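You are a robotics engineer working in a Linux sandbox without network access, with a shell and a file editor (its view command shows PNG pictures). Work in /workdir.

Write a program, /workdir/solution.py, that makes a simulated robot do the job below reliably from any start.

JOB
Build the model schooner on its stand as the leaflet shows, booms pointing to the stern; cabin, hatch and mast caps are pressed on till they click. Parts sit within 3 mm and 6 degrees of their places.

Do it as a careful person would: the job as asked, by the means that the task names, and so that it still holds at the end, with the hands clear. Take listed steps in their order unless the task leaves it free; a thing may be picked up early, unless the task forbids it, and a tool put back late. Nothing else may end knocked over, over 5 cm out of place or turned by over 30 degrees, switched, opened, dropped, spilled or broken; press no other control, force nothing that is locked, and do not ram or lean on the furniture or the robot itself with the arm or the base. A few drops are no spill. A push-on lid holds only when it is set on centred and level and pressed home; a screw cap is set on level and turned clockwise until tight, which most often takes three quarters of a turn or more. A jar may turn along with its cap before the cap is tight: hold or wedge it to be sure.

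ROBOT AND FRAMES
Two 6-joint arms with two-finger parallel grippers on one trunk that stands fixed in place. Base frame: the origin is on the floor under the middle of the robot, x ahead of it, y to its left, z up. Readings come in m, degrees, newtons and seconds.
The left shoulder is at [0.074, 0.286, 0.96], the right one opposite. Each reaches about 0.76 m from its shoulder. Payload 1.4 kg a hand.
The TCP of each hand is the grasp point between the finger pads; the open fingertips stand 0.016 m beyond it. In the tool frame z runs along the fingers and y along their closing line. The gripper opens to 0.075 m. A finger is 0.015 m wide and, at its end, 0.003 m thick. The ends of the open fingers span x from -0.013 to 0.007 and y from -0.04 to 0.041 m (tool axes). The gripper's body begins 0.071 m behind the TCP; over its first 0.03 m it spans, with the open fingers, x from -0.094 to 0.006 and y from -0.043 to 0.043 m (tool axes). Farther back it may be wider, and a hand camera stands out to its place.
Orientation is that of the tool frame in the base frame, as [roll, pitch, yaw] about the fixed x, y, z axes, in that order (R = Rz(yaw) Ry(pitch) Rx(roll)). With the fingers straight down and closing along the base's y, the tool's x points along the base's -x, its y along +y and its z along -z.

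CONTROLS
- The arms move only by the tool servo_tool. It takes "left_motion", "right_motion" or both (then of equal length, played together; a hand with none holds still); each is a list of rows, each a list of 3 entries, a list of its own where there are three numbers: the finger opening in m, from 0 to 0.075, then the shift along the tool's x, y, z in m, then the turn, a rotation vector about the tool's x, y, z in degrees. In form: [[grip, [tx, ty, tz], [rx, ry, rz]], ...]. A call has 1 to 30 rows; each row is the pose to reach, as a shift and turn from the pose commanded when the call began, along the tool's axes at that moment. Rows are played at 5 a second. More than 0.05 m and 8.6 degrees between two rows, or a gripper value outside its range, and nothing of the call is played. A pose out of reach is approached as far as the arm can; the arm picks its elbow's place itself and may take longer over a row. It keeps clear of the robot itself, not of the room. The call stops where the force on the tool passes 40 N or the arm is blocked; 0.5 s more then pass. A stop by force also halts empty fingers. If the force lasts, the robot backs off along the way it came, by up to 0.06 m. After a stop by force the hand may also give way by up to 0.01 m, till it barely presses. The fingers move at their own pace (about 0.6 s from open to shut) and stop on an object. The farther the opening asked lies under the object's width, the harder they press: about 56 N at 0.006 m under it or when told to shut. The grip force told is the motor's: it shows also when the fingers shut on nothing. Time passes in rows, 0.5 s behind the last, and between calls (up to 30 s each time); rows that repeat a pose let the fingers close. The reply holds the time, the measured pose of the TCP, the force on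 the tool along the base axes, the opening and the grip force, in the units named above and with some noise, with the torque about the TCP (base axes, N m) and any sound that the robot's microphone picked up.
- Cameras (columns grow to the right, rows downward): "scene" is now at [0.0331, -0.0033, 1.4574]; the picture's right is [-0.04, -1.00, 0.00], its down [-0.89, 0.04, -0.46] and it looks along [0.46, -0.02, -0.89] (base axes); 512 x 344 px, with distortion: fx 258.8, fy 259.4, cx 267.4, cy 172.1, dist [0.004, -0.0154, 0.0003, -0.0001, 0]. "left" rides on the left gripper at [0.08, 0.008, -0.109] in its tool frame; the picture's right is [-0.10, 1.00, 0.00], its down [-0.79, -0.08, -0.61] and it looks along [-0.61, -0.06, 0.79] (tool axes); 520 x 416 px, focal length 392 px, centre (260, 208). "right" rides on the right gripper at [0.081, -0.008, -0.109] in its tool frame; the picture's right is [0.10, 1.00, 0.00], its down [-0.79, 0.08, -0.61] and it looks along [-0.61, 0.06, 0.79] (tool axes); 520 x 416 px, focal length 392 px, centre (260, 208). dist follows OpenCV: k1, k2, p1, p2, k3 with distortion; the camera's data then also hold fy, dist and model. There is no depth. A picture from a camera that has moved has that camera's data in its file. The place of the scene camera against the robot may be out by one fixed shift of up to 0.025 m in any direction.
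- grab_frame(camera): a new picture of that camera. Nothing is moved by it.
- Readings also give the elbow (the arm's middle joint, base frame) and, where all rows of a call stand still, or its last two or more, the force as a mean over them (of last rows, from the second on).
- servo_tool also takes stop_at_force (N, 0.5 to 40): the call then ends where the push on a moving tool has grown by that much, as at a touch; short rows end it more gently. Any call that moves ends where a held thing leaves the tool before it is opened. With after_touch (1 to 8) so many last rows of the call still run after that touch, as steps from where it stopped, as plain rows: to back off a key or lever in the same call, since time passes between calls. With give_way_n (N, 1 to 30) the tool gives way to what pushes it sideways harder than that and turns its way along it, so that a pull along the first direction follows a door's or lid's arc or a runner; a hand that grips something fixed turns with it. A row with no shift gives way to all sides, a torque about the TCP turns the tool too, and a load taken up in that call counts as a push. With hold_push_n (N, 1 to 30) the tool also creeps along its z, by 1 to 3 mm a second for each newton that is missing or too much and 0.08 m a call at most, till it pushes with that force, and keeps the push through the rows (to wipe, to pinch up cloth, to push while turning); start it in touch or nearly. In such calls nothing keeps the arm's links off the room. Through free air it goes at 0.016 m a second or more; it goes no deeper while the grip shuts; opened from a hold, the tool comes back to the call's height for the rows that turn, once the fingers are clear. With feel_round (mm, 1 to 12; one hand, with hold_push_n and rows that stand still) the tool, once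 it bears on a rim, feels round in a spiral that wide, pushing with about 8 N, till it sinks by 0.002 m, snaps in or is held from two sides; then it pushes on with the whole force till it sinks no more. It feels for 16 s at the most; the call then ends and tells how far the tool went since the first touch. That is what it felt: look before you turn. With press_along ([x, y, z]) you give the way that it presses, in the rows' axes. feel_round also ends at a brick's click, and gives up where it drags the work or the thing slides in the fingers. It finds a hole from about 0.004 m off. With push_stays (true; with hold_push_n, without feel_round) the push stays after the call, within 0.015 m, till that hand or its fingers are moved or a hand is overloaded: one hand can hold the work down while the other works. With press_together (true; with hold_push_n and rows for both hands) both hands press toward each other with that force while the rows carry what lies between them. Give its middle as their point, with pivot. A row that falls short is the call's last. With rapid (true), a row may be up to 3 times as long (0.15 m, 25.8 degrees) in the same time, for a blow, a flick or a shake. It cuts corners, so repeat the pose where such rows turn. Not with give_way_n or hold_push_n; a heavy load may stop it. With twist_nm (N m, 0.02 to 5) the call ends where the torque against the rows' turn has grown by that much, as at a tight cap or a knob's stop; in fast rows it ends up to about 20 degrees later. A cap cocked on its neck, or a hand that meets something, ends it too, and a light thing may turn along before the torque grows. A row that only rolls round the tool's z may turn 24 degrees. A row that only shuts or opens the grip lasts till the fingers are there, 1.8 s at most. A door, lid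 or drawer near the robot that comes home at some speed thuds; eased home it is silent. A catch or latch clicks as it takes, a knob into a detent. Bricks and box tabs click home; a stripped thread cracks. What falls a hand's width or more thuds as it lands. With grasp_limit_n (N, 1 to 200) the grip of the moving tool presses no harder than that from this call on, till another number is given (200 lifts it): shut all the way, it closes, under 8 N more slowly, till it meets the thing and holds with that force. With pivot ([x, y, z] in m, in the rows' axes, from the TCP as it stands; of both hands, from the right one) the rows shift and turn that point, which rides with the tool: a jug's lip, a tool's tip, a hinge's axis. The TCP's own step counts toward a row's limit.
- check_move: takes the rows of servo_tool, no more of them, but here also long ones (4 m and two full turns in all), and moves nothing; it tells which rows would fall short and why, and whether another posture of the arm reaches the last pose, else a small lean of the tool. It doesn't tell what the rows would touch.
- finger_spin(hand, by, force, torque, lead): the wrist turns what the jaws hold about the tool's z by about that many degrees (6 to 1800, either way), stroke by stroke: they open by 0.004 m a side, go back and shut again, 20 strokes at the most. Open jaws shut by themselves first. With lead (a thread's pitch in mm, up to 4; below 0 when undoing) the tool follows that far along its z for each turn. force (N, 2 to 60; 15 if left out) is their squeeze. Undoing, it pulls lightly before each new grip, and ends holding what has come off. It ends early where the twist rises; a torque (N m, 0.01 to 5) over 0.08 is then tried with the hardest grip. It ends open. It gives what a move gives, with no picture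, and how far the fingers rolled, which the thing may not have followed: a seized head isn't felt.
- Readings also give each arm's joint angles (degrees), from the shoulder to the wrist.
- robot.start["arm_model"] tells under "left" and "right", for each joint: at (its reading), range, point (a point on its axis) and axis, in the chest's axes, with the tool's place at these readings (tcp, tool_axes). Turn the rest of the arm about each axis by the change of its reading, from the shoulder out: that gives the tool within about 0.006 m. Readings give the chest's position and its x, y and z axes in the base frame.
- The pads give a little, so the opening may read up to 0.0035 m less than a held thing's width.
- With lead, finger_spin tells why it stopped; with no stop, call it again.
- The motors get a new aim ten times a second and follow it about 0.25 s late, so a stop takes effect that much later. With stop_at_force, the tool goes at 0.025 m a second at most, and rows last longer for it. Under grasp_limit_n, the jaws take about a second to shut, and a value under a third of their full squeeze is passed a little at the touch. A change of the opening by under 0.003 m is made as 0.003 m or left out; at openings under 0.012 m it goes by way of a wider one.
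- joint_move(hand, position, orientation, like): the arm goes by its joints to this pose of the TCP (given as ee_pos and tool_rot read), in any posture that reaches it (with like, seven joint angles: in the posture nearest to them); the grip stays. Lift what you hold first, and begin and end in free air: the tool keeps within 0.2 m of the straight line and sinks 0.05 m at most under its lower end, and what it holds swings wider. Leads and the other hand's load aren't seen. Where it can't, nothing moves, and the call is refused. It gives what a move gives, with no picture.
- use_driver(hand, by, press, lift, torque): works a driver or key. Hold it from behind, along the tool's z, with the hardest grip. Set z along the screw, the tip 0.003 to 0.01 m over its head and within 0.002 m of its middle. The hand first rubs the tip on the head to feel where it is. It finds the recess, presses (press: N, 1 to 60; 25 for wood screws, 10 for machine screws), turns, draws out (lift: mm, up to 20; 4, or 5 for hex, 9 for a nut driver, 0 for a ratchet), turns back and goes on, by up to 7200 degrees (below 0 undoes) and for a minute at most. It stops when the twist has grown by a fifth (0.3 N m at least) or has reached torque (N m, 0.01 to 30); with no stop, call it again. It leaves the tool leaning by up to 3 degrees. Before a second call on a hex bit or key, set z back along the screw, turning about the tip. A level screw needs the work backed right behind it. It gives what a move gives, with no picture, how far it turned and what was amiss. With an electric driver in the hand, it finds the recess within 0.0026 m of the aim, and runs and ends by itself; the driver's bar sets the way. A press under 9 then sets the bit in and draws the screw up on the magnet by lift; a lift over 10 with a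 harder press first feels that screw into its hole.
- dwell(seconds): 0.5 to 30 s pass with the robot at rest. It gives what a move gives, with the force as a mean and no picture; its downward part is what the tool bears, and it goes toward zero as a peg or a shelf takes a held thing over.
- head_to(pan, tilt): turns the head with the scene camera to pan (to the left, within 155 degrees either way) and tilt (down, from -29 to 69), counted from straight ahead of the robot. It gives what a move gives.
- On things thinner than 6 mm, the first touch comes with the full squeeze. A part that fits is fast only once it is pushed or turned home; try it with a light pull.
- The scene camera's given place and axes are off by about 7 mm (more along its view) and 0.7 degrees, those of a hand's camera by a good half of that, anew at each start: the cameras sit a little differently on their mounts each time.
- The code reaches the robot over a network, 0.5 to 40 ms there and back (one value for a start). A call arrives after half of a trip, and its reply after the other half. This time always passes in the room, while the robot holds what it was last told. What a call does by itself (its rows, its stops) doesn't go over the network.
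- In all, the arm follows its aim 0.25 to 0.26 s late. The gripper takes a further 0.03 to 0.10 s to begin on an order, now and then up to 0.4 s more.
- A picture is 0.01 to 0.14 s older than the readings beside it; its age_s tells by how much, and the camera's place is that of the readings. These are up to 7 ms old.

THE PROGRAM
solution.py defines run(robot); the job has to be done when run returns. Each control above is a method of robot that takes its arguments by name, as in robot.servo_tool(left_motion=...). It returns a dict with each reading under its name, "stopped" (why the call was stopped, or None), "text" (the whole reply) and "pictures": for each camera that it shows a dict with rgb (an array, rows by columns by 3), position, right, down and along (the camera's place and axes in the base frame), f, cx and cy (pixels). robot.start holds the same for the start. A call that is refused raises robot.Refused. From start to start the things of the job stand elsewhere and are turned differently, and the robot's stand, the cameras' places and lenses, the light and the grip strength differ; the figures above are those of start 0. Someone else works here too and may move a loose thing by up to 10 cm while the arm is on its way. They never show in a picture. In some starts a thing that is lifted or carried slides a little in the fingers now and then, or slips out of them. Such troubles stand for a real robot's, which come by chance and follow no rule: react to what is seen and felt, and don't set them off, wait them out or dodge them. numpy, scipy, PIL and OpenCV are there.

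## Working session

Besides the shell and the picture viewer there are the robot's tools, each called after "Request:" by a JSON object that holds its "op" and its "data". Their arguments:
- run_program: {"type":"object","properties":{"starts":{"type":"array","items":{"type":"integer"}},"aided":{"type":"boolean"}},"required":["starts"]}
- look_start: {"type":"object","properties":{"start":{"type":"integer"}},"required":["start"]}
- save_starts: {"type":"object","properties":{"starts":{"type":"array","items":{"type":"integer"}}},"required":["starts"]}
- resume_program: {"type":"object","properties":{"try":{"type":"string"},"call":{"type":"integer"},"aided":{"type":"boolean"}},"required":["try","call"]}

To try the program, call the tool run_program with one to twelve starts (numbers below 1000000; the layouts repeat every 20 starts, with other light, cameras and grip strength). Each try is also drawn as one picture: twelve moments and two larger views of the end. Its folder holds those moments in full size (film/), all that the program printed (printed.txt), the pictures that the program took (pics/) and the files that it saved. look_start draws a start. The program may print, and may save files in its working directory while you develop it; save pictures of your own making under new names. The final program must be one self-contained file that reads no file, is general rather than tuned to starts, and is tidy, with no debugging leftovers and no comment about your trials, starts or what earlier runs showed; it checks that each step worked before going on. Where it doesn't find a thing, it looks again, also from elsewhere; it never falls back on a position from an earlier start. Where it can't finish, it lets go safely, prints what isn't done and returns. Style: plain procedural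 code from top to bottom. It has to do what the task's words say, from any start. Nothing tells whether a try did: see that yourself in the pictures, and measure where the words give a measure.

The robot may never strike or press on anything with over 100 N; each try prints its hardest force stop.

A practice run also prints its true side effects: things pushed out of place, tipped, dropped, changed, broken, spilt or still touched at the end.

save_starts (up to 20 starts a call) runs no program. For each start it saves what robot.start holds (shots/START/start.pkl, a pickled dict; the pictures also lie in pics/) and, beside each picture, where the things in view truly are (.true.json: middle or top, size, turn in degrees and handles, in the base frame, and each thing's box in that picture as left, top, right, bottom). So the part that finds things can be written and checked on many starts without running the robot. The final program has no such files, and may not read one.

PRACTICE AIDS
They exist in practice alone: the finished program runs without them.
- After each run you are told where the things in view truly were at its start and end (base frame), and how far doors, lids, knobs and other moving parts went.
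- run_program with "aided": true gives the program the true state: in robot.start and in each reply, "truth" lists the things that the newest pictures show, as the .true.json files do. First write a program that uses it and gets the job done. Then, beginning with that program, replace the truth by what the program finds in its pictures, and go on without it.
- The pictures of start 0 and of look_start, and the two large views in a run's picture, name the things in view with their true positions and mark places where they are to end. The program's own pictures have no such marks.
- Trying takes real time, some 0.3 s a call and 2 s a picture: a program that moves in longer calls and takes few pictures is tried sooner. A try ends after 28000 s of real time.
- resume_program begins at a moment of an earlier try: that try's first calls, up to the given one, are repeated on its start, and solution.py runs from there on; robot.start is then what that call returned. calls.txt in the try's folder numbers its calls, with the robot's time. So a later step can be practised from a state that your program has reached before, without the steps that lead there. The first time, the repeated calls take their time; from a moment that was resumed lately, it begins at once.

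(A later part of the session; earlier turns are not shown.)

```bash
cd /workdir; cat src/e_world.py
```

```text
# ---------------------------------------------------------------- what is known: one Kalman filter over all poses

world = Record()
ARM_ERRORS = np.array([[1.5, 1.5, 1.5, 4, 2.5, 2.5],  # joint offsets in degrees
                       [0.01, 0.05, 0.1, 0.8, 1.5, 2],  # flex in degrees per newton metre
                       [0.12, 0.05, 0.05, 0.1, 0.1, 0.12],  # backlash
                       [0.1, 0.1, 0.1, 0.15, 0.15, 0.15]]) * DEG  # a rest that drifts with the posture


def add_node(name, local, doubt, parent=None, **more):
    """A pose that rides on its parent's; the filter holds its error as a nudge along the parent's axes."""
    slots = len(world.covariance) + np.arange(len(doubt))
    world.covariance = block_diag(world.covariance, doubt)
    world.nodes.append(Record(name=name, local=local, parent=parent, slots=slots, effect=np.eye(6), **more))
    return world.nodes[-1]


def pose_of(node):
    return np.eye(4) if node is None else pose_of(node.parent) @ node.local


def slopes_of(node, point):
    """How the filter's unknowns nudge the node about this point, along the base axes."""
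    slopes = np.zeros((6, len(world.covariance)))
    while node is not None:
        above = pose_of(node.parent)
        slopes[:, node.slots] = lever(point - carry(above, node.local[:3, 3])) @ both(above[:3, :3]) @ node.effect
        node = node.parent
    return slopes


def doubt_between(node, reference, point):
    slopes = slopes_of(node, point) - slopes_of(reference, point)
    return slopes @ world.covariance @ slopes.T


def learn(node, reference, information, pull):
    """Takes in a measurement of the node against the reference: its information and its pull on the node."""
    point = pose_of(node)[:3, 3]
    slopes = slopes_of(node, point) - slopes_of(reference, point)
    shared = world.covariance @ slopes.T
    gain = shared @ np.linalg.inv(np.eye(6) + information @ slopes @ shared)
    change = gain @ pull
    world.covariance -= gain @ information @ shared.T
    world.covariance = (world.covariance + world.covariance.T) / 2
    for each in world.nodes:
        if each.name in HANDS:
            each.errors += change[each.slots].reshape(4, 6)
            update_arm(each)
        else:
            each.local = nudged(each.local, change[each.slots])


def attach(node, parent):
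    """From now on the node rides on this parent."""
    pose, above = pose_of(node), pose_of(parent)
    change = np.eye(len(world.covariance))
    change[node.slots] = both(above[:3, :3].T) @ (slopes_of(node, pose[:3, 3]) - slopes_of(parent, pose[:3, 3]))
    world.covariance = change @ world.covariance @ change.T
    node.parent, node.local = parent, inverse(above) @ pose


def loosen(node, doubt, about=None):
    """Allows for an unknown nudge of the node, given along the axes and about the origin of a pose."""
    about = pose_of(node) if about is None else about
    into = both(pose_of(node.parent)[:3, :3].T) @ lever(pose_of(node)[:3, 3] - about[:3, 3]) @ both(about[:3, :3])
    world.covariance[np.ix_(node.slots, node.slots)] += into @ doubt @ into.T


def reset(node, parent, local, doubt):
    world.covariance[node.slots, :] = world.covariance[:, node.slots] = 0
    world.covariance[np.ix_(node.slots, node.slots)] = doubt
    node.parent, node.local = parent, local


def error_terms(arm, q):
    return np.array([np.ones(6), joint_effects(q)[1], arm.slack, np.ones(6)])


def update_arm(arm):
    """The true joint angles and tool pose that follow from the arm's reading."""
    arm.q = arm.reading + (arm.errors * arm.terms).sum(0)
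    arm.local = link_poses(np.eye(4), arm.q)[6]


def note_reading(arm, tool):
    reading = joints_for(SHOULDERS[arm.name], tool)
    moved, arm.reading = reading - arm.reading, reading
    arm.slack = np.clip(arm.slack + moved / (0.15 * DEG), -1, 1)
    kept, drift = np.exp(-norm(moved) / (30 * DEG)), arm.slots[18:]
    arm.errors[3] *= kept
    world.covariance[drift, :] *= kept
    world.covariance[:, drift] *= kept
    world.covariance[drift, drift] += (1 - kept ** 2) * ARM_ERRORS[3] ** 2
    arm.terms = error_terms(arm, reading)
    update_arm(arm)
    arm.effect = np.tile(joint_effects(arm.q)[0], 4) * arm.terms.ravel()


def read_tool(reply, hand):
    return frame(reply[hand + "_ee_pos"], Rotation.from_euler("xyz", reply[hand + "_tool_rot"], degrees=True).as_matrix())


def note_reply(reply):
    for hand, arm in world.arms.items():
        note_reading(arm, read_tool(reply, hand))
        arm.width = reply[hand + "_width"]
    return reply


def begin(robot):
    vars(world).update(robot=robot, covariance=np.zeros((0, 0)), nodes=[], things=[], lost=[], arms={}, fitted={},
                       fixtures={"platform": PLATFORM}, head=None, clicks=0, random=np.random.default_rng(1))
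    for hand in HANDS:
        tool = read_tool(robot.start, hand)
        base = add_node("shoulder", shifted(SHOULDERS[hand], (-0.013, 0, 0.004)), spread(14, 0.15))
        arm = add_node(hand, np.eye(4), np.diag(ARM_ERRORS.ravel() ** 2), base, errors=np.zeros((4, 6)), slack=np.zeros(6),
                       reading=joints_for(SHOULDERS[hand], tool), command=tool, opening=OPEN, synced=False,
                       forward=np.ones(6, bool), trim=np.zeros(6), trims=0)
        arm.errors[0, 3] = -4 * DEG
        arm.camera = add_node("camera", camera_mount(hand), spread((3, 3, 4), 0.4), arm, casts=[],
                              given=inverse(tool) @ make_view(robot.start["pictures"][hand]).pose)
        world.arms[hand] = arm
    note_reply(robot.start)


def add_thing(name, local, doubt, parent=None, socket=None):
    """A thing of the kit; its socket is the hole or pin that it is in or on, and misses counts the views that lacked it."""
    world.things.append(add_node(name, local, doubt, parent, shape=SHAPES[name], socket=socket, misses=0,
                                 confirmed=False, clicked=False))
    return world.things[-1]


def forget(thing):
    world.lost.append(Record(name=thing.name, shape=thing.shape, local=pose_of(thing), parent=None))
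    world.things = [other for other in world.things if not rides_on(other, thing)]
    world.fitted = {seat: part for seat, part in world.fitted.items() if part in world.things}


def named(name):
    return [thing for thing in world.things if thing.name == name]


def rides_on(node, other):
    return node is not None and (node is other or rides_on(node.parent, other))


def middle_of(thing):
    return carry(pose_of(thing), thing.shape.centre)


def arm_bodies(arm, q=None, opening=None):
    """An arm's bodies as (shape, pose) pairs: fingers, palm, motor, links and camera."""
    poses = link_poses(arm.parent.local, arm.q if q is None else q)
    return (gripper(poses[6], arm.width if opening is None else opening) + [(MOTOR, poses[6])]
            + [(shape, poses[link]) for link, shape in LINKS.items()] + [(CAMERA_STALK[arm.name], poses[6])])


def placed(things):
    return [(thing.shape, pose_of(thing)) for thing in things]


def snapshot():
    return world.covariance.copy(), [(node, node.local, vars(node).get("errors", np.zeros(0)).copy()) for node in world.nodes]


def restore(saved):
    world.covariance = saved[0].copy()
    for node, local, errors in saved[1]:
        node.local = local
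        if node.name in HANDS:
            node.errors = errors.copy()
            update_arm(node)


# ---------------------------------------------------------------- looking

FIT_NOISE = spread(0.08, 0.06)


def aim_view(view, without=()):
    """Gives the view its present pose and all that may block its sight."""
    view.pose = pose_of(view.camera)
    view.robot = [body for arm in world.arms.values() for body in arm_bodies(arm)[:3 if view.camera is arm.camera else None]]
    view.blockers = view.robot + placed(thing for thing in world.things if thing not in without)
    return view


def balance(view):
    """Takes the camera's colour cast out of a view; it is learnt from the bare table."""
    places = box(np.linspace(0.25, 0.6, 15), np.linspace(-0.45, 0.45, 40), [TABLE])
    pixels = project(view, places[in_sight(view, places)])
    if len(pixels) > 50 and len(view.camera.casts) < 7:
        view.camera.casts.append(np.median(-np.diff(np.log(pixels_at(view.image, pixels[None])[0] + 12)), 0) - PALETTE["table"][:2])
    red, blue = np.median(view.camera.casts, 0).clip(-0.12, 0.12) if view.camera.casts else (0, 0)
    view.image = (view.image + 12) * np.exp(np.float32([-red, 0, blue])) - 12
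    return view


def take_picture(arm):
    view = make_view(world.robot.grab_frame(camera=arm.name)["pictures"][arm.name])
    note_reading(arm, view.pose @ inverse(arm.camera.given))
    view.camera = arm.camera
    return balance(aim_view(view))


def scene_picture():
    view = make_view(world.robot.grab_frame(camera="scene")["pictures"]["scene"])
    world.head = view.camera = world.head or add_node("head", view.pose, spread(15, 0.8), casts=[])
    return balance(aim_view(view))


def evidence(fit, pose, noise):
    """A fit's information and its pull on this pose, weakened by an error that the fit can't know of."""
    damping = np.linalg.inv(np.eye(6) + fit.information @ noise)
    return damping @ fit.information, damping @ (fit.pull + fit.information @ step_between(pose, fit.pose))


def slid(view, pose, shape, pixels):
    """The pose shifted by that many pixels in the picture."""
    distance = (carry(pose, shape.centre) - view.pose[:3, 3]) @ view.pose[:3, 2]
    return shifted(pose, view.pose[:3, :2] @ pixels * distance / view.focal)


def search_starts(view, shape, pose, root, edges, moves, reach):
    """Poses to start a fit from: stepped along the doubt that changes the outline most, then slid to suit the picture."""
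    shifts = np.linalg.lstsq(edges.normals, moves, rcond=0.05)[0]
    _, sizes, modes = np.linalg.svd((moves - edges.normals @ shifts) / len(moves) ** 0.5, full_matrices=False)
    pixels = np.dstack(np.meshgrid(*[np.arange(-reach, reach + 1)] * 2))
    unlikely = (pixels @ np.linalg.inv(shifts @ shifts.T + 4 * np.eye(2)) * pixels).sum(2)
    count, found = min(int(sizes[0]), 7), []
    for amount in np.arange(-count, count + 1) * 2.5 / max(count, 1):
        turned = nudged(pose, root @ modes[0] * amount)
        turned = slid(view, turned, shape, -shifts @ modes[0] * amount)
        scores = shift_scores(view, visible_edges(shape, turned, view), reach) - 0.004 * (unlikely + amount ** 2)
        found.append((scores.max(), amount, slid(view, turned, shape, peak_of(scores) - reach)))
    return [start for _, _, start in sorted(found, reverse=True)[:3]]


def measure(view, thing):
    """Fits a thing where it is expected. Returns the fit, or None where too little of it is in sight."""
    aim_view(view, [thing])
    shape, pose = thing.shape, pose_of(thing)
    edges = visible_edges(shape, pose, view)
    if edges.weights.sum() < 10:
        return None
    doubt = doubt_between(thing, view.camera, pose[:3, 3]) + FIT_NOISE
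    root = np.linalg.cholesky(doubt)
    moves = edge_slopes(view, pose, shape.points[edges.index], edges.normals) @ root
    reach = int(min(3 * np.linalg.norm(moves, axis=1).max() + 2, 80))
    starts = [pose] + (search_starts(view, shape, pose, root, edges, moves, reach) if reach > 7 else [])
    fits = [rate(fit_shape(shape, pose, view, doubt, (min(reach, 6), 3, 2) if reach > 3 else (3, 2), start), shape, view) for start in starts]
    for fit in fits:
        fit.surprise = norm(np.linalg.solve(root, step_between(pose, fit.pose))) ** 2
    fit = max(fits, key=lambda fit: fit.score - 0.004 * fit.surprise)
    fit.good = fit.surprise < 40 and fit.support > 0.22 and fit.score > np.interp(reach, (5, 25), (0.4, 0.6 + 4 / (fit.count + 10)))
    if fit.good:
        learn(thing, view.camera, *evidence(fit, pose, FIT_NOISE))
    return fit


def measure_all(view, things):
    """Measures these things, the plainest first. An unsure camera tries several to begin with and keeps the best outcome."""
    amounts = {thing: visible_edges(thing.shape, pose_of(thing), aim_view(view, [thing])).weights.sum() for thing in things}
    order = [thing for thing in sorted(amounts, key=amounts.get, reverse=True) if amounts[thing] >= 10]
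    unsure = [thing for thing in order if np.trace(doubt_between(thing, view.camera, middle_of(thing))[:3, :3]) > 0.008 ** 2]
    before, outcomes = snapshot(), []
    for first in unsure[:4] or order[:1]:
        restore(before)
        fits = {thing: measure(view, thing) for thing in sorted(order, key=lambda thing: thing is not first)}
        fits = {thing: fit for thing, fit in fits.items() if fit}
        outcomes.append((sum(fit.score * fit.count for fit in fits.values() if fit.good), len(outcomes), fits, snapshot()))
    _, _, fits, after = max(outcomes, default=(0, 0, {}, before))
    restore(after)
    return fits


def mean_score(fits):
    return sum(fit.score * fit.count for fit in fits.values()) / max(1, sum(fit.count for fit in fits.values()))


def study(view, *slips):
    """Measures all that a view shows. A slip, (thing, doubt, about), is taken to have happened only if that suits the picture better."""
    groups = [[thing for thing in world.things if rides_on(thing, slip[0]) and not any(rides_on(thing, later[0]) for later in slips[k + 1:])]
              for k, slip in enumerate(slips)]
    view.fits = measure_all(view, [thing for thing in world.things if not any(thing in group for group in groups)])
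    for slip, group in zip(slips, groups):
        before = snapshot()
        fits, after = measure_all(view, group), snapshot()
        restore(before)
        loosen(*slip)
        wider = measure_all(view, group)
        amount = sum(fit.count for fit in wider.values() if fit.good)
        if amount and mean_score(wider) > mean_score(fits) + 0.04 + 1.5 / amount:
            log("  slipped", slip[0].name, round(mean_score(fits), 2), round(mean_score(wider), 2), step_between(dict((n, l) for n, l, _ in after[1])[slip[0]], slip[0].local) * (1000, 1000, 1000, 57, 57, 57))  #D
            fits = wider
        else:
            restore(after)
        view.fits |= fits
    for thing, fit in view.fits.items():
        thing.misses = 0 if fit.good else thing.misses + (fit.count > 20 and fit.score < 0.4)
    return aim_view(view)


def look(arm, *slips):
    return study(take_picture(arm), *slips)


def shows(view, thing):
    return thing in view.fits and view.fits[thing].good


def calibrate_mount(arm):
    """Finds the camera's place on its hand from the outline of the open fingers."""
    view, tool = take_picture(arm), pose_of(arm)
    view.blockers = [(PALM, tool)]
    shift = peak_of(shift_scores(view, visible_edges(OPEN_FINGERS, tool, view), 30)) - 30
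    start = shifted(tool, view.pose[:3, :2] @ shift * 0.14 / view.focal)
    fit = fit_shape(OPEN_FINGERS, tool, view, doubt_between(arm, arm.camera, tool[:3, 3]), (10, 6, 3, 2, 2), start)
    log("  mount", arm.name, round(fit.support, 2))  #D
    if fit.support > 0.4:
        learn(arm, arm.camera, *evidence(fit, tool, FIT_NOISE))
    return fit.support > 0.4
```

```bash
cd /workdir; cat src/f_motion.py
```

```text
# ---------------------------------------------------------------- moving

RUN_UP = np.array([0.5, 0.7, 0.7, 0.9, 0.9, 0.9]) * DEG


def leeway(arm, q):
    """How far each joint is from its limit; the wrist also has to stay ahead of the shoulder."""
    reading, upper, lower = q - arm.errors[0], q[..., 1:2], q[..., 1:2] + q[..., 2:3]
    out = UPPER_ARM * np.sin(upper) + FOREARM[0] * np.cos(lower) + FOREARM[2] * np.sin(lower)
    return np.where(out > 0.08, np.minimum(reading - LOWEST, HIGHEST - reading), -1)


def reach(arm, tool):
    """The joint angles for this pose of the tool, or None."""
    q = joints_for(arm.parent.local, tool)
    return q if leeway(arm, q).min() > 0 else None


def joints_or_trouble(arm, tool):
    q = reach(arm, tool)
    if q is None:
        raise Trouble("out of the %s arm's reach" % arm.name)
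    return q


def tool_at(arm, q):
    return link_poses(arm.parent.local, q)[6]


def load_of(arm):
    return next((thing for thing in world.things if thing.parent is arm), None)


def other_arm(arm):
    return world.arms[OTHER[arm.name]]


def obstacles_for(arm, without=(), other_at=None):
    """All that this arm has to keep clear of, with the other arm where it is or in the given posture."""
    things = [thing for thing in world.things if not any(rides_on(thing, other) for other in (arm, *without))]
    return boxed([(placed(things), 0), (world.fixtures.values(), 0.004), (arm_bodies(other_arm(arm), other_at), 0.025)])


def boxed(groups):
    """Obstacles from groups of bodies, each group with a distance to keep on top."""
    bodies = [body for group, _ in groups for body in group]
    clouds = [carry(pose, shape.cloud) for shape, pose in bodies]
    return Record(bodies=bodies, clouds=clouds, pads=np.array([pad for group, pad in groups for _ in group]),
                  low=np.array([cloud.min(0) for cloud in clouds]), high=np.array([cloud.max(0) for cloud in clouds]))


def gap(bodies, obstacles, enough=0.05, floor=TABLE, hopeless=-3 * MM):
    """The least distance of these bodies from the table and the obstacles, up to what is enough."""
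    least = enough
    for shape, pose in bodies:
        corners = carry(pose, shape.corners)
        low, high = corners.min(0), corners.max(0)
        least = min(least, low[2] - floor)
        apart = np.maximum(obstacles.low - high, low - obstacles.high).max(1) - obstacles.pads
        for k in np.flatnonzero(apart < least):
            if least < hopeless:
                return least
            (other, other_pose), cloud, pad = obstacles.bodies[k], obstacles.clouds[k], obstacles.pads[k]
            near = cloud[(np.maximum(low - cloud, cloud - high) < max(least, 0) + pad).all(1)]
            if len(near):
                least = min(least, clearance(shape, (near - pose[:3, 3]) @ pose[:3, :3]).min() - pad)
            least = min(least, clearance(other, carry(inverse(other_pose) @ pose, shape.cloud)).min() - pad)
    return least


def moving_bodies(arm, q, opening=None):
    """The bodies of the arm and of its load at these joint angles."""
    bodies = arm_bodies(arm, q, opening)
    return bodies + [(thing.shape, bodies[2][1] @ thing.local) for thing in world.things if thing.parent is arm]


def span(one, two):
    return np.linalg.norm((one - two) * LEVERS, axis=-1)


def within_limits(arm, q):
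    return np.clip(q, LOWEST + arm.errors[0] + DEG, HIGHEST + arm.errors[0] - DEG)


def tightened(corners, is_free):
    """The way with its needless corners left out and the others drawn in."""
    rest, corners = corners[1:], corners[:1]
    while rest:
        skip = next((n for n in range(len(rest) - 1, 0, -1) if is_free(corners[-1], rest[n])), 0)
        corners, rest = corners + [rest[skip]], rest[skip + 1:]
    for share, k in itertools.product((0.6, 0.35, 0.2), range(1, len(corners) - 1)):
        before, corner, after = corners[k - 1:k + 2]
        chord = before + (after - before) * span(before, corner) / (span(before, corner) + span(corner, after))
        nearer = corner + share * (chord - corner)
        if is_free(before, nearer) and is_free(nearer, after):
            corners[k] = nearer
    return corners


def find_way(arm, goal):
    """Corner postures of a free way to the goal: two trees of postures grow from its ends till they meet."""
    obstacles, start, opening = obstacles_for(arm), arm.q, max(arm.opening, arm.width)
    limits = np.minimum(np.minimum(leeway(arm, start), leeway(arm, goal)), 0) - 1e-9
    ends = [(gap(moving_bodies(arm, end, opening), obstacles, hopeless=-1) - 2 * MM, end) for end in (start, goal)]

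    def advance(a, b, margin):
        done, last = 0.0, a
        while done < span(a, b):
            q = a + (b - a) * done / span(a, b)
            needed = min(margin, *(room + 8 * margin * span(q, end) for room, end in ends))
            spare = gap(moving_bodies(arm, q, opening), obstacles, needed + 0.04, hopeless=needed) - needed
            if spare < 0 or (leeway(arm, q) < limits).any():
                return last
            done, last = done + 0.6 * spare + 0.005, q
        return b

    def grow(tree, toward, margin):
        branch = tree[span(np.array([branch[-1] for branch in tree]), toward).argmin()]
        tip = advance(branch[-1], toward, margin)
        if tip is toward or span(tip, branch[-1]) > 0.01:
            tree.append(branch + [tip if tip is toward else 0.8 * tip + 0.2 * branch[-1]])
        return tip is toward

    for margin, rounds in ((0.022, 80), (0.013, 200), (0.005, 500)):
        trees = [[start]], [[goal]]
        for k in range(rounds):
            near, far = trees[k % 2], trees[1 - k % 2]
            if k < 11:
                aim = joints_for(arm.parent.local, shifted(tool_at(arm, near[0][0]), Z * 0.04 * ((k + 1) // 2)))
            else:
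                tip = near[world.random.integers(len(near))][-1]
                aim = tip + world.random.uniform() * (PARKED - tip) * (0, 1, 1, 0.5, 0.5, 0) * (k % 3 > 0)
                aim = aim + world.random.normal(size=6) * world.random.uniform(0.02, 0.16) / np.sqrt(LEVERS)
            count = len(near)
            if k:
                grow(near, within_limits(arm, aim), margin)
            if (len(near) > count or not k) and grow(far, near[-1][-1], margin):
                if margin < 0.01: log("  hard way", margin, k)  #D
                return tightened(trees[0][-1] + trees[1][-1][-2::-1], lambda a, b: advance(a, b, margin) is b)
    log("no way", [round(room * 1000) for room, _ in ends], start / DEG, goal / DEG)  #D
    raise Trouble("no free way for the %s arm" % arm.name)


def note_loss(thing):
    """A held thing has left the fingers: it has slid home if it was on a pin or in a hole, else it has to be found again."""
    if thing.socket:
        attach(thing, thing.socket.parent)
        thing.local, thing.misses = frame(thing.socket.local[:3, 3], thing.local[:3, :3]), 2
        loosen(thing, spread(1, (1, 1, 5)))
    else:
        forget(thing)


def send(arm, aims):
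    """Plays these poses, given as the robot reads them, as rows."""
    for first in range(0, len(aims), 30):
        rows = [inverse(arm.command) @ aim for aim in aims[first:first + 30]]
        rows = [[arm.opening, row[:3, 3].tolist(), (turn_of(row[:3, :3]) / DEG).tolist()] for row in rows]
        reply = note_reply(world.robot.servo_tool(**{arm.name + "_motion": rows}))
        arm.command = aims[first:first + 30][-1]
        world.clicks += "click" in str(reply.get("heard"))
        if reply.get("heard"): log("  heard", reply["heard"])  #D
        if "out of reach" in reply["text"]:
            log("  short row", arm.q / DEG)  #D
            arm.synced = False
        if reply["stopped"]:
            arm.command, arm.synced = read_tool(reply, arm.name), False
            for load in filter(None, map(load_of, world.arms.values())) if "left the tool" in reply["stopped"] else ():
                note_loss(load)
            raise Trouble("the %s arm was stopped: %s" % (arm.name, reply["stopped"]))


def aim_for(arm, q, push):
    """What to ask of the joints so that they rest at q: ahead of it by their friction, by the load and by a push of the tool."""
    effects, torques = joint_effects(q)
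    load, point = load_of(arm), Z * 0.016
    if load:
        point, push = carry(load.local, load.shape.centre), push + Z * sum(solid.weight for solid in load.shape.solids)
    extra = effects.T @ np.concatenate([push, np.cross(tool_at(arm, q)[:3, :3] @ point, push)])
    lead = np.where(arm.forward, 1, -1) * (FRICTION[0] + FRICTION[1] * abs(torques)) + arm.trim
    lead += extra * (1 / STIFFNESS + np.maximum(arm.errors[1], 0) * (norm(push) > 4))
    return np.clip(q - (arm.errors * error_terms(arm, q)).sum(0) + lead, LOWEST, HIGHEST)


def play(arm, path, pushes=(0, 0, 0)):
    """Follows a path of true joint angles, with a push for all of it or for each posture."""
    aims, last, asked = [], arm.q, joints_for(SHOULDERS[arm.name], arm.command)
    for q, push in zip(path, np.broadcast_to(pushes, (len(path), 3))):
        arm.forward, last = np.where(abs(q - last) > 0.02 * DEG, q > last, arm.forward), q
        aim = aim_for(arm, q, push)
        step = joint_effects(aim)[0] @ (aim - asked)
        count = math.ceil(max(norm(step[:3]) / 0.042, norm(step[3:]) / (7.2 * DEG), 1))
        aims += [link_poses(SHOULDERS[arm.name], each)[6] for each in np.linspace(asked, aim, count + 1)[1:]]
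        asked = aim
    send(arm, aims)


def note_trim(arm, q):
    """Learns from where a slow move through free air has ended how the aim has to be trimmed."""
    arm.trim = np.clip(arm.trim + (q - arm.q) / (1.4 + 0.6 * arm.trims), -3 * DEG, 3 * DEG)
    arm.trims = min(arm.trims + 1, 3)


def sync(arm):
    """Makes the robot's commanded pose known again, by a move of the joints to where the arm is."""
    aim = link_poses(SHOULDERS[arm.name], aim_for(arm, arm.q, np.zeros(3)))[6]
    angles = Rotation.from_matrix(aim[:3, :3]).as_euler("xyz", degrees=True)
    try:
        note_reply(world.robot.joint_move(hand=arm.name, position=aim[:3, 3].tolist(), orientation=angles.tolist()))
        arm.command, arm.synced = aim, True
    except world.robot.Refused:
        log("  sync refused")  #D
        arm.synced = False


def travel(arm, goal):
    """Goes to a posture by a free way; the other arm is parked if it is in the way."""
    other = boxed([(arm_bodies(other_arm(arm)), 0.025)])
    if goal is not PARKED and not load_of(other_arm(arm)):
        if min(gap(moving_bodies(arm, q), other, floor=0) for q in np.linspace(goal, arm.q, 5)[:-1]) < 0.02:
            park(other_arm(arm))
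    arm.trim, arm.trims = np.zeros(6), 0
    if not arm.synced:
        sync(arm)
    corners, path = find_way(arm, goal), []
    for a, b in zip(corners, corners[1:]):
        tools = [tool_at(arm, q) for q in np.linspace(a, b, 6)]
        steps = [step_between(one, two) for one, two in zip(tools, tools[1:])]
        count = math.ceil(5 * max(max(norm(step[:3]) / 0.035, norm(step[3:]) / (6 * DEG)) for step in steps) + 1e-6)
        path += [*np.linspace(a, b, count + 1)[1:], b]
    play(arm, path)
    if span(arm.q, goal) > 0.025:
        arm.synced = False
        raise Trouble("the %s arm didn't get where it was sent" % arm.name)


def park(arm):
    if abs(arm.q - PARKED).max() > 5 * DEG:
        travel(arm, PARKED)


def glide(arm, goal, pace=0.01, push=(0, 0, 0)):
    """Moves the tool straight to the goal, by that far a row. Returns the joint angles that it should end with."""
    start = pose_of(arm)
    step = step_between(start, goal)
    count = math.ceil(max(norm(step[:3]) / pace, norm(step[3:]) / (4 * DEG), 1))
    path = [joints_for(arm.parent.local, nudged(start, step * min(1, k / count))) for k in range(1, count + 2)]
    play(arm, path, push)
    return path[-1]


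def run_in(arm, goal, back):
    """Comes to the goal from a little way back, so that each joint always runs in from the same side."""
    q = joints_or_trouble(arm, goal)
    run = joints_for(arm.parent.local, shifted(goal, back)) - q
    run = np.maximum(abs(run), RUN_UP) * np.where(run > -0.02 * DEG, 1, -1)
    run *= min(1, *((leeway(arm, q) + 3 * DEG) / abs(run)), 5 * DEG / abs(run).max())
    play(arm, [q + run * share for share in (0.7, 1, 1, 0.6, 0.3, 0.15, 0.06, 0, 0)])
    note_trim(arm, q)


def set_opening(arm, opening):
    arm.opening = opening
    send(arm, [arm.command] * 2)


# ---------------------------------------------------------------- choosing where to look from

def view_postures(arm, target, distance, count, tilt):
    """Postures in which the camera looks past the fingertips at the target, from about that distance."""
    mount = arm.camera.local
    for _ in range(count):
        yaw, pitch, roll, far, up, side = world.random.uniform(-1, 1, 6)
        axes = turn(Z * yaw * np.pi) @ turn(Y * (pitch + 0.3) * -tilt * DEG) @ turn(X * roll * tilt * 0.7 * DEG) @ DOWN
        sight = mount[:3, :3] @ unit((0.12 * side, -0.2 + 0.1 * up, 1))
        q = reach(arm, frame(target - axes @ (mount[:3, 3] + sight * distance * (1 + 0.12 * far)), axes))
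        if q is not None and leeway(arm, q).min() > 3 * DEG:
            yield q


def view_from(arm, q, without=()):
    """What the arm's camera would have before it in this posture."""
    blockers = placed(thing for thing in world.things if not rides_on(thing, arm) and thing not in without)
    own = moving_bodies(arm, q, OPEN)
    return Record(pose=own[2][1] @ arm.camera.local, focal=392, centre=np.array([260, 208]), size=np.array([520, 416]),
                  blockers=blockers + own[:3] + own[8:] + arm_bodies(other_arm(arm)))


def first_free(arm, postures, avoid=()):
    """The first of these postures that leaves the open hand plenty of room, or None."""
    obstacles = [obstacles_for(arm, other_at=None if load_of(other_arm(arm)) else PARKED), boxed([([PLATFORM, *avoid], 0.02)])]
    return next((q for q in postures if all(gap(moving_bodies(arm, q, OPEN), each) > 0.018 for each in obstacles)), None)


def best_view(arm, things, target, distance, earlier=(), avoid=()):
    """A free posture from which the things show well near the target, from another side than the earlier places, or None."""
    scored = []
    for q in itertools.islice(view_postures(arm, target, distance, 2000, 65), 100):
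        amounts = []
        for thing in things:
            view, pose = view_from(arm, q, [thing]), pose_of(thing)
            edges = visible_edges(thing.shape, pose, view)
            amounts.append(edges.weights @ np.exp(-np.linalg.norm(carry(pose, thing.shape.points[edges.index]) - target, axis=1) / 0.06))
        sight = view.pose[:3, 3] - target
        fresh = min([1] + [0.1 + norm(np.cross(unit(sight), unit(place - target))) for place in earlier])
        scored.append((np.prod(amounts) ** (1 / len(things)) * fresh / norm(sight) / (1 + 0.3 * span(q, arm.q)), len(scored), q))
    return first_free(arm, [q for score, _, q in sorted(scored, reverse=True) if score > 0], avoid)


def go_to_see(things, target, distance, earlier=(), avoid=(), arms=None):
    """Brings the camera of an empty hand to where it shows these things. Returns that arm, or None."""
    arms = arms or sorted(world.arms.values(), key=lambda arm: norm(arm.parent.local[:3, 3] - target))
    for factor, arm in itertools.product((1, 1.35, 1.8), arms):
        posture = None if load_of(arm) else best_view(arm, things, target, distance * factor, earlier, avoid)
        if posture is not None:
            arm.opening = OPEN
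            travel(arm, posture)
            return arm
    return None
```

```bash
cd /workdir; cat src/g_find.py
```

```text
# ---------------------------------------------------------------- finding things

BIG = ("stand", "red plank", "blue plank", "yellow plank", "tray", "deck", "keel", "leaflet", "white plank")
FLAT = (*PLANKS, "tray", "stand")
FACING = ("tray", "leaflet")
LOOK_ALIKES = ("cask", "helm", "cap")
AREA = np.array([(0.14, -0.72), (0.96, 0.72)])


def plan_view(eye, pitch):
    """A view from this place straight down on the whole table, with that much of it to a pixel."""
    view = Record(pose=frame(eye, np.diag([1, -1, -1])), focal=(eye[2] - TABLE) / pitch, blockers=[], pitch=pitch,
                  centre=np.array([eye[0] - AREA[0, 0], AREA[1, 1] - eye[1]]) / pitch, size=(np.ptp(AREA, axis=0) / pitch).astype(int))
    view.places = on_level(view, np.dstack(np.meshgrid(*map(np.arange, view.size))), TABLE)
    return view


MAP = plan_view(Z * 1000, 2 * MM)


def paint(image, view, points, value):
    """Fills the outline of these points in an image of the view."""
    points = points[(points - view.pose[:3, 3]) @ view.pose[:3, 2] > 0.015]
    if len(points):
        cv2.fillConvexPoly(image, cv2.convexHull(project(view, points).round().astype(np.int32)), value)
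    return image


def flat_tops():
    """The corners and the colour of each known top that a part may lie on, the lowest first."""
    tops = [(carry(pose_of(thing), thing.shape.solids[0].points), thing.shape.solids[0].colour) for thing in world.things if thing.name in FLAT]
    return sorted(tops, key=lambda top: top[0][:, 2].max())


def ground_map():
    heights = np.full(MAP.size[::-1], TABLE, np.float32)
    for corners, _ in flat_tops():
        paint(heights, MAP, corners, corners[:, 2].max())
    return np.dstack([MAP.places[..., :2], heights])


def coverage(view, places):
    """How well a hand's view shows each of these places, from 0 to 1."""
    free = np.ones(view.size[::-1], np.float32)
    free[[0, -1]] = free[:, [0, -1]] = 0
    for shape, pose in view.blockers:
        for solid in shape.solids[any(shape is SHAPES[name] for name in FLAT):]:
            paint(free, view, carry(pose, solid.points if shape.solids[1:] else shape.cloud), 0)
    rays = view.pose[:3, 3] - places
    distance = np.linalg.norm(rays, axis=-1)
    return (pixels_at(cv2.erode(free, np.ones((7, 7))), project(view, places))
            * np.clip((0.7 - distance) / 0.35, 0, 1) * np.clip((rays[..., 2] / distance - 0.35) / 0.35, 0, 1))


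def colour_heat(views, name):
    """For each cell of the map, how much a spot of the part's colours stands out there in these views."""
    shape = SHAPES[name]
    colours = np.array([solid.colour for solid in shape.solids])[shape.skin[:, 6].astype(int)]
    colours = [colour for colour in set(colours) if np.mean(colours == colour) > 0.15]
    places = ground_map() + Z * (0.04 if name == "large gaff" else 0.009)
    under = [(cv2.dilate(paint(np.zeros(MAP.size[::-1]), MAP, corners, 3), np.ones((9, 9))), colour) for corners, colour in flat_tops()]
    total, ground, weight = np.zeros((3, *MAP.size[::-1]), np.float32)
    for view in views:
        shown = coverage(view, places)
        cells = shown > 0
        pixels = pixels_at(view.image, project(view, places))[cells]
        own = sum(likeness(pixels, colour) for colour in colours)
        rest = likeness(pixels, "table") + likeness(pixels, "pale wood")
        for mask, colour in under:
            rest[mask[cells] > 0] += 3 * likeness(pixels[mask[cells] > 0], colour)
        total[cells] += shown[cells] * own / (own + rest + 0.02)
        ground[cells] += shown[cells] * rest / (own + rest + 0.02)
        weight += shown
    width = np.sort(np.ptp(shape.corners, axis=0))[1].clip(0, 0.03) / MAP.pitch
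    spot, round_it, on_table = (cv2.GaussianBlur(values, (0, 0), blur) / (cv2.GaussianBlur(weight, (0, 0), blur) + 0.3)
                                for values, blur in ((total, 0.3 * width), (total, 1.5 * width), (ground, 12)))
    return (spot - round_it) * np.clip(2 * on_table, 0.3, 1)


def yaws_for(name, count):
    yaws = wrap(np.arange(count) * 2 * np.pi / count)
    return yaws[abs(yaws) < 40 * DEG] if name in FACING else yaws


def outline_heat(view, name):
    """For each cell of the map, how well a big thing that stands there, turned in the best way, goes with the view."""
    shape, level = SHAPES[name], plan_view(view.pose[:3, 3], 3 * MM)
    pixels = project(view, level.places)
    shown = cv2.erode(np.float32(((pixels > 0) & (pixels < view.size)).all(2)), np.ones((5, 5)))
    image, half = pixels_at(view.image, pixels), int(1.6 * shape.radius / level.pitch) + 2
    for other, pose in view.blockers:
        if other is not SHAPES["tray"] and other is not SHAPES["leaflet"]:
            paint(shown, level, carry(pose, other.solids[0].points), 0)
    field = np.dstack([edge_field(image, 1.2), colour_share(image, shape.solids[0].colour)]) * cv2.erode(shown, np.ones((4, 4)))[..., None]
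    field = np.pad(field, ((half, half), (half, half), (0, 0)))
    place = on_level(level, np.argwhere(shown).mean(0)[::-1], TABLE) if shown.any() else level.places[0, 0]
    wide, heat = Record(**vars(level) | dict(centre=level.centre + 1000, size=level.size + 2000)), 0
    for yaw in yaws_for(name, 90):
        pose, kernel = resting(name, turn(Z * yaw), place), np.zeros((2 * half + 1, 2 * half + 1, 4), np.float32)
        edges, skin = visible_edges(shape, pose, wide), visible_skin(shape, pose, wide)[0]
        (u, v), (x, y) = (np.clip(p - project(wide, place) + half + 0.5, 0, 2 * half).astype(int).T for p in (edges.pixels, skin))
        a, b = edges.normals.T
        np.add.at(kernel[..., :3], (v, u), ([a * a - 0.3, 2 * a * b, b * b - 0.3] * edges.weights).T / (edges.weights.sum() + 1))
        np.add.at(kernel[..., 3], (y, x), 0.2 / max(len(skin), 1))
        heat = np.maximum(heat, cv2.matchTemplate(field, kernel, cv2.TM_CCORR))
    return pixels_at(heat, project(level, MAP.places))


def peaks_in(heat, count, apart):
    """The places of the highest peaks of a map."""
    places = []
    while len(places) < count and heat.max() > 0.04:
        places.append(MAP.places[tuple(peak_of(heat)[::-1])])
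        cv2.circle(heat, peak_of(heat), int(apart / MAP.pitch), 0, -1)
    return places


def grounds_near(place, name):
    """The levels that a part may rest on at this place."""
    u, v = project(MAP, place).astype(int)
    return [TABLE] if name in BIG else np.unique(ground_map()[max(v - 4, 0):v + 5, max(u - 4, 0):u + 5, 2].round(3))


def likely_poses(view, name, place, within):
    """The resting poses near a place whose edges and colours go best with the view."""
    shape, bare, found = SHAPES[name], Record(**vars(view) | dict(blockers=[])), []
    scale = view.focal / norm(view.pose[:3, 3] - place)
    reach, blur = int(within * scale) + 2, max(1.2, shape.radius * scale / 45)
    squares = windows(edge_field(view.image, blur), reach)
    shares = {colour: windows(colour_share(view.image, colour) - 0.4, reach) for colour in {solid.colour for solid in shape.solids}}
    for rest, ground in itertools.product(rests_of(name), grounds_near(place, name)):
        count = 1 if name in ROUND and abs(rest[2, 2]) > 0.999 else int(np.clip(2 * shape.radius * scale / blur, 24, 72))
        merits, poses = [], []
        for yaw in yaws_for(name, count):
            pose = resting(name, turn(Z * yaw) @ rest, np.array([*place[:2], ground]))
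            edges, (pixels, colours) = visible_edges(shape, pose, bare), visible_skin(shape, pose, bare)
            skip, middle = 1 + len(pixels) // 50, carry(pose, shape.centre)
            (u, v), colours = pixels[::skip].round().astype(int).T, colours[::skip]
            scores = edge_scores(squares, edges) - 0.12 * edges.weights.sum() + 0.2 * skip * sum(
                shares[colour][v[colours == colour], u[colours == colour]].sum((0, 1)) for colour in set(colours))
            merits.append(scores.max())
            poses.append(shifted(pose, on_level(view, project(view, middle) + peak_of(scores) - reach, middle[2]) - middle))
        tops = np.flatnonzero((merits >= np.roll(merits, 1)) & (merits >= np.roll(merits, -1)))
        found += [(merits[k], poses[k]) for k in sorted(tops, key=merits.__getitem__)[-2:]]
    return [pose for _, pose in sorted(found, key=lambda each: -each[0])[:8]]


def sunk_by(points, things):
    """How deep these points are in the things or in the table."""
    return -min([points[:, 2].min() - TABLE] + [clearance(shape, carry(inverse(pose), points)).min() for shape, pose in placed(things)])


def is_taken(name, pose):
    """Whether a known thing is in this place already."""
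    core = carry(pose, (SHAPES[name].skin[:, :3] + SHAPES[name].centre) / 2)
    return sunk_by(core, [thing for thing in world.things if name in BIG or thing.name not in FLAT]) > MM


def sightings(view, name, place, within):
    """Fits of a thing of this name near a place, the best first."""
    shape, doubt = SHAPES[name], spread((3, 3, 1 + 9 * (view.camera is world.head)), (0.7, 0.7, 6))
    fits = [rate(fit_shape(shape, pose, view, doubt, (3, 2, 2)), shape, view) for pose in likely_poses(view, name, place, within)]
    return sorted(fits, key=lambda fit: -fit.merit)


def candidates(views, name, wanted):
    """Fits of what looks most like a thing of this name in the wanted cells of the map, the best first."""
    fits, radius = [], SHAPES[name].radius
    for view in views:
        view.blockers = view.robot + placed(world.things)
    if name in BIG:
        for view in views:
            for place in peaks_in(outline_heat(view, name) * wanted, 3, 0.04):
                fits += sightings(view, name, place, 0.012)[:1]
    else:
        for place in peaks_in(colour_heat(views, name) * wanted, 6, np.clip(1.3 * radius, 0.015, 0.03)):
            shown = {view: coverage(view, place[None, None] + Z * 0.02).item() for view in views}
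            seen = [fit for view in sorted(views, key=shown.get)[-2:] if shown[view] > 0.3 * max(shown.values())
                    for fit in sightings(view, name, place, 0.008 + 0.5 * radius)[:1]]
            if seen:
                fits.append(max(seen, key=lambda fit: fit.merit))
                fits[-1].score = np.mean([fit.score for fit in seen]) - 0.1 * (len(seen) < 2)
    return sorted((fit for fit in fits if fit.score > 0.45 and not is_taken(name, fit.pose)), key=lambda fit: -fit.score)


def joint_fit(name, pose, views, leaning):
    """The pose near this one that suits all the views; a leaning thing may be tilted and raised."""
    shape, slack = SHAPES[name], spread(0.5, 0.5)
    doubt, guess = spread((3, 3, 4 if leaning else 0.5), (12, 12, 8) if leaning else (1.5, 1.5, 8)), pose
    for reaches in ((5, 3), (3, 2)):
        parts = [evidence(fit_shape(shape, pose, view, doubt, reaches), pose, slack) for view in views]
        information = np.linalg.inv(doubt) + sum(part[0] for part in parts)
        pose = nudged(pose, np.linalg.solve(information, sum(part[1] for part in parts) + np.linalg.solve(doubt, step_between(pose, guess))))
    fits = [rate(fit_shape(shape, pose, view, slack, (2,)), shape, view) for view in views]
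    support, score, merit, count = np.mean([(fit.support, fit.score, fit.merit, fit.count) for fit in fits], 0)
    unlikely = 0.04 * leaning + 25 * max(0, sunk_by(carry(pose, shape.cloud), world.things) - 1.2 * MM)
    return Record(name=name, pose=pose, doubt=np.linalg.inv(information) + slack, support=support, score=score, merit=merit - unlikely * count)


def inspect(name, pose):
    """Looks closely, from two sides, at what seems to be a thing in this pose, and takes note of what it is."""
    probe, views = Record(shape=SHAPES[name], local=pose, parent=None), []
    middle = middle_of(probe)
    for _ in range(2):
        arm = go_to_see([probe], middle, 0.18 + 1.2 * probe.shape.radius, [view.pose[:3, 3] for view in views], placed([probe]))
        views += [look(arm)] if arm else []
    names = [other for other in (LOOK_ALIKES if name in LOOK_ALIKES else [name]) if is_missing(other)]
    fits = [joint_fit(other, fit.pose, views, leaning) for other in names for view in views
            for fit in sightings(view, other, middle, 0.015)[:5] for leaning in (False, True)[:1 + (other not in FACING + ("stand",))]]
    fits = sorted((fit for fit in fits if not is_taken(fit.name, fit.pose)), key=lambda fit: -fit.merit)
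    say_fits(name, pose, fits, views)  #D
    if fits and fits[0].score > 0.6 and fits[0].support > 0.33:
        back = inverse(views[-1].pose)
        thing = add_thing(fits[0].name, back @ fits[0].pose, both(back[:3, :3]) @ fits[0].doubt @ both(back[:3, :3]).T, views[-1].camera)
        attach(thing, None)
        thing.socket = next((place for place in tray_stations(thing.name) if norm(step_between(pose_of(place), pose_of(thing))[:3]) < 0.004), None)
        thing.confirmed = True


def is_missing(name):
    return len(named(name)) < 1 + (name in ROUND)


def survey(wanted, most):
    """Pictures from the hands that together show the wanted cells of the map."""
    places, need, views = ground_map()[::12, ::12], wanted[::12, ::12].astype(float), []
    for arm in world.arms.values():
        reachable = np.linalg.norm(places - arm.parent.local[:3, 3], axis=2) < 0.8
        own, postures = need * reachable * (places[..., 1] * SIDE[arm.name] > -0.08), []
        while not load_of(arm) and len(postures) < most and own.sum() > 0.08 * wanted[::12, ::12].sum() / most + 1:
            targets = world.random.choice(places.reshape(-1, 3), 30, p=own.ravel() / own.sum())
            options = [q for target in targets for q in itertools.islice(view_postures(arm, target, 0.37, 40, 40), 2)]
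            posture = first_free(arm, sorted(options, key=lambda q: -(coverage(view_from(arm, q), places) * own).sum()))
            if posture is None:
                break
            left = 1 - 0.8 * coverage(view_from(arm, posture), places)
            own, need, postures = own * left, need * left, postures + [posture]
        while postures:
            arm.opening = OPEN
            travel(arm, postures.pop(span(np.array(postures), arm.q).argmin()))
            views.append(look(arm))
            say("survey", None, views[-1])  #D
    return views


def cells_near(things, distance):
    """The cells of the map within that distance of the area that these things span."""
    inside = paint(np.zeros(MAP.size[::-1], np.uint8), MAP, np.vstack([carry(pose, shape.corners) for shape, pose in placed(things)]), 1)
    return cv2.distanceTransform(1 - inside, cv2.DIST_L2, 5) * MAP.pitch <= distance


def find(names, views, wanted):
    """Finds the missing things of these names among what the views show of the wanted cells."""
    for name in names:
        for fit in candidates(views, name, wanted) if views and is_missing(name) else ():
            if is_missing(name) and not is_taken(name, fit.pose):
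                inspect(name, fit.pose)
```

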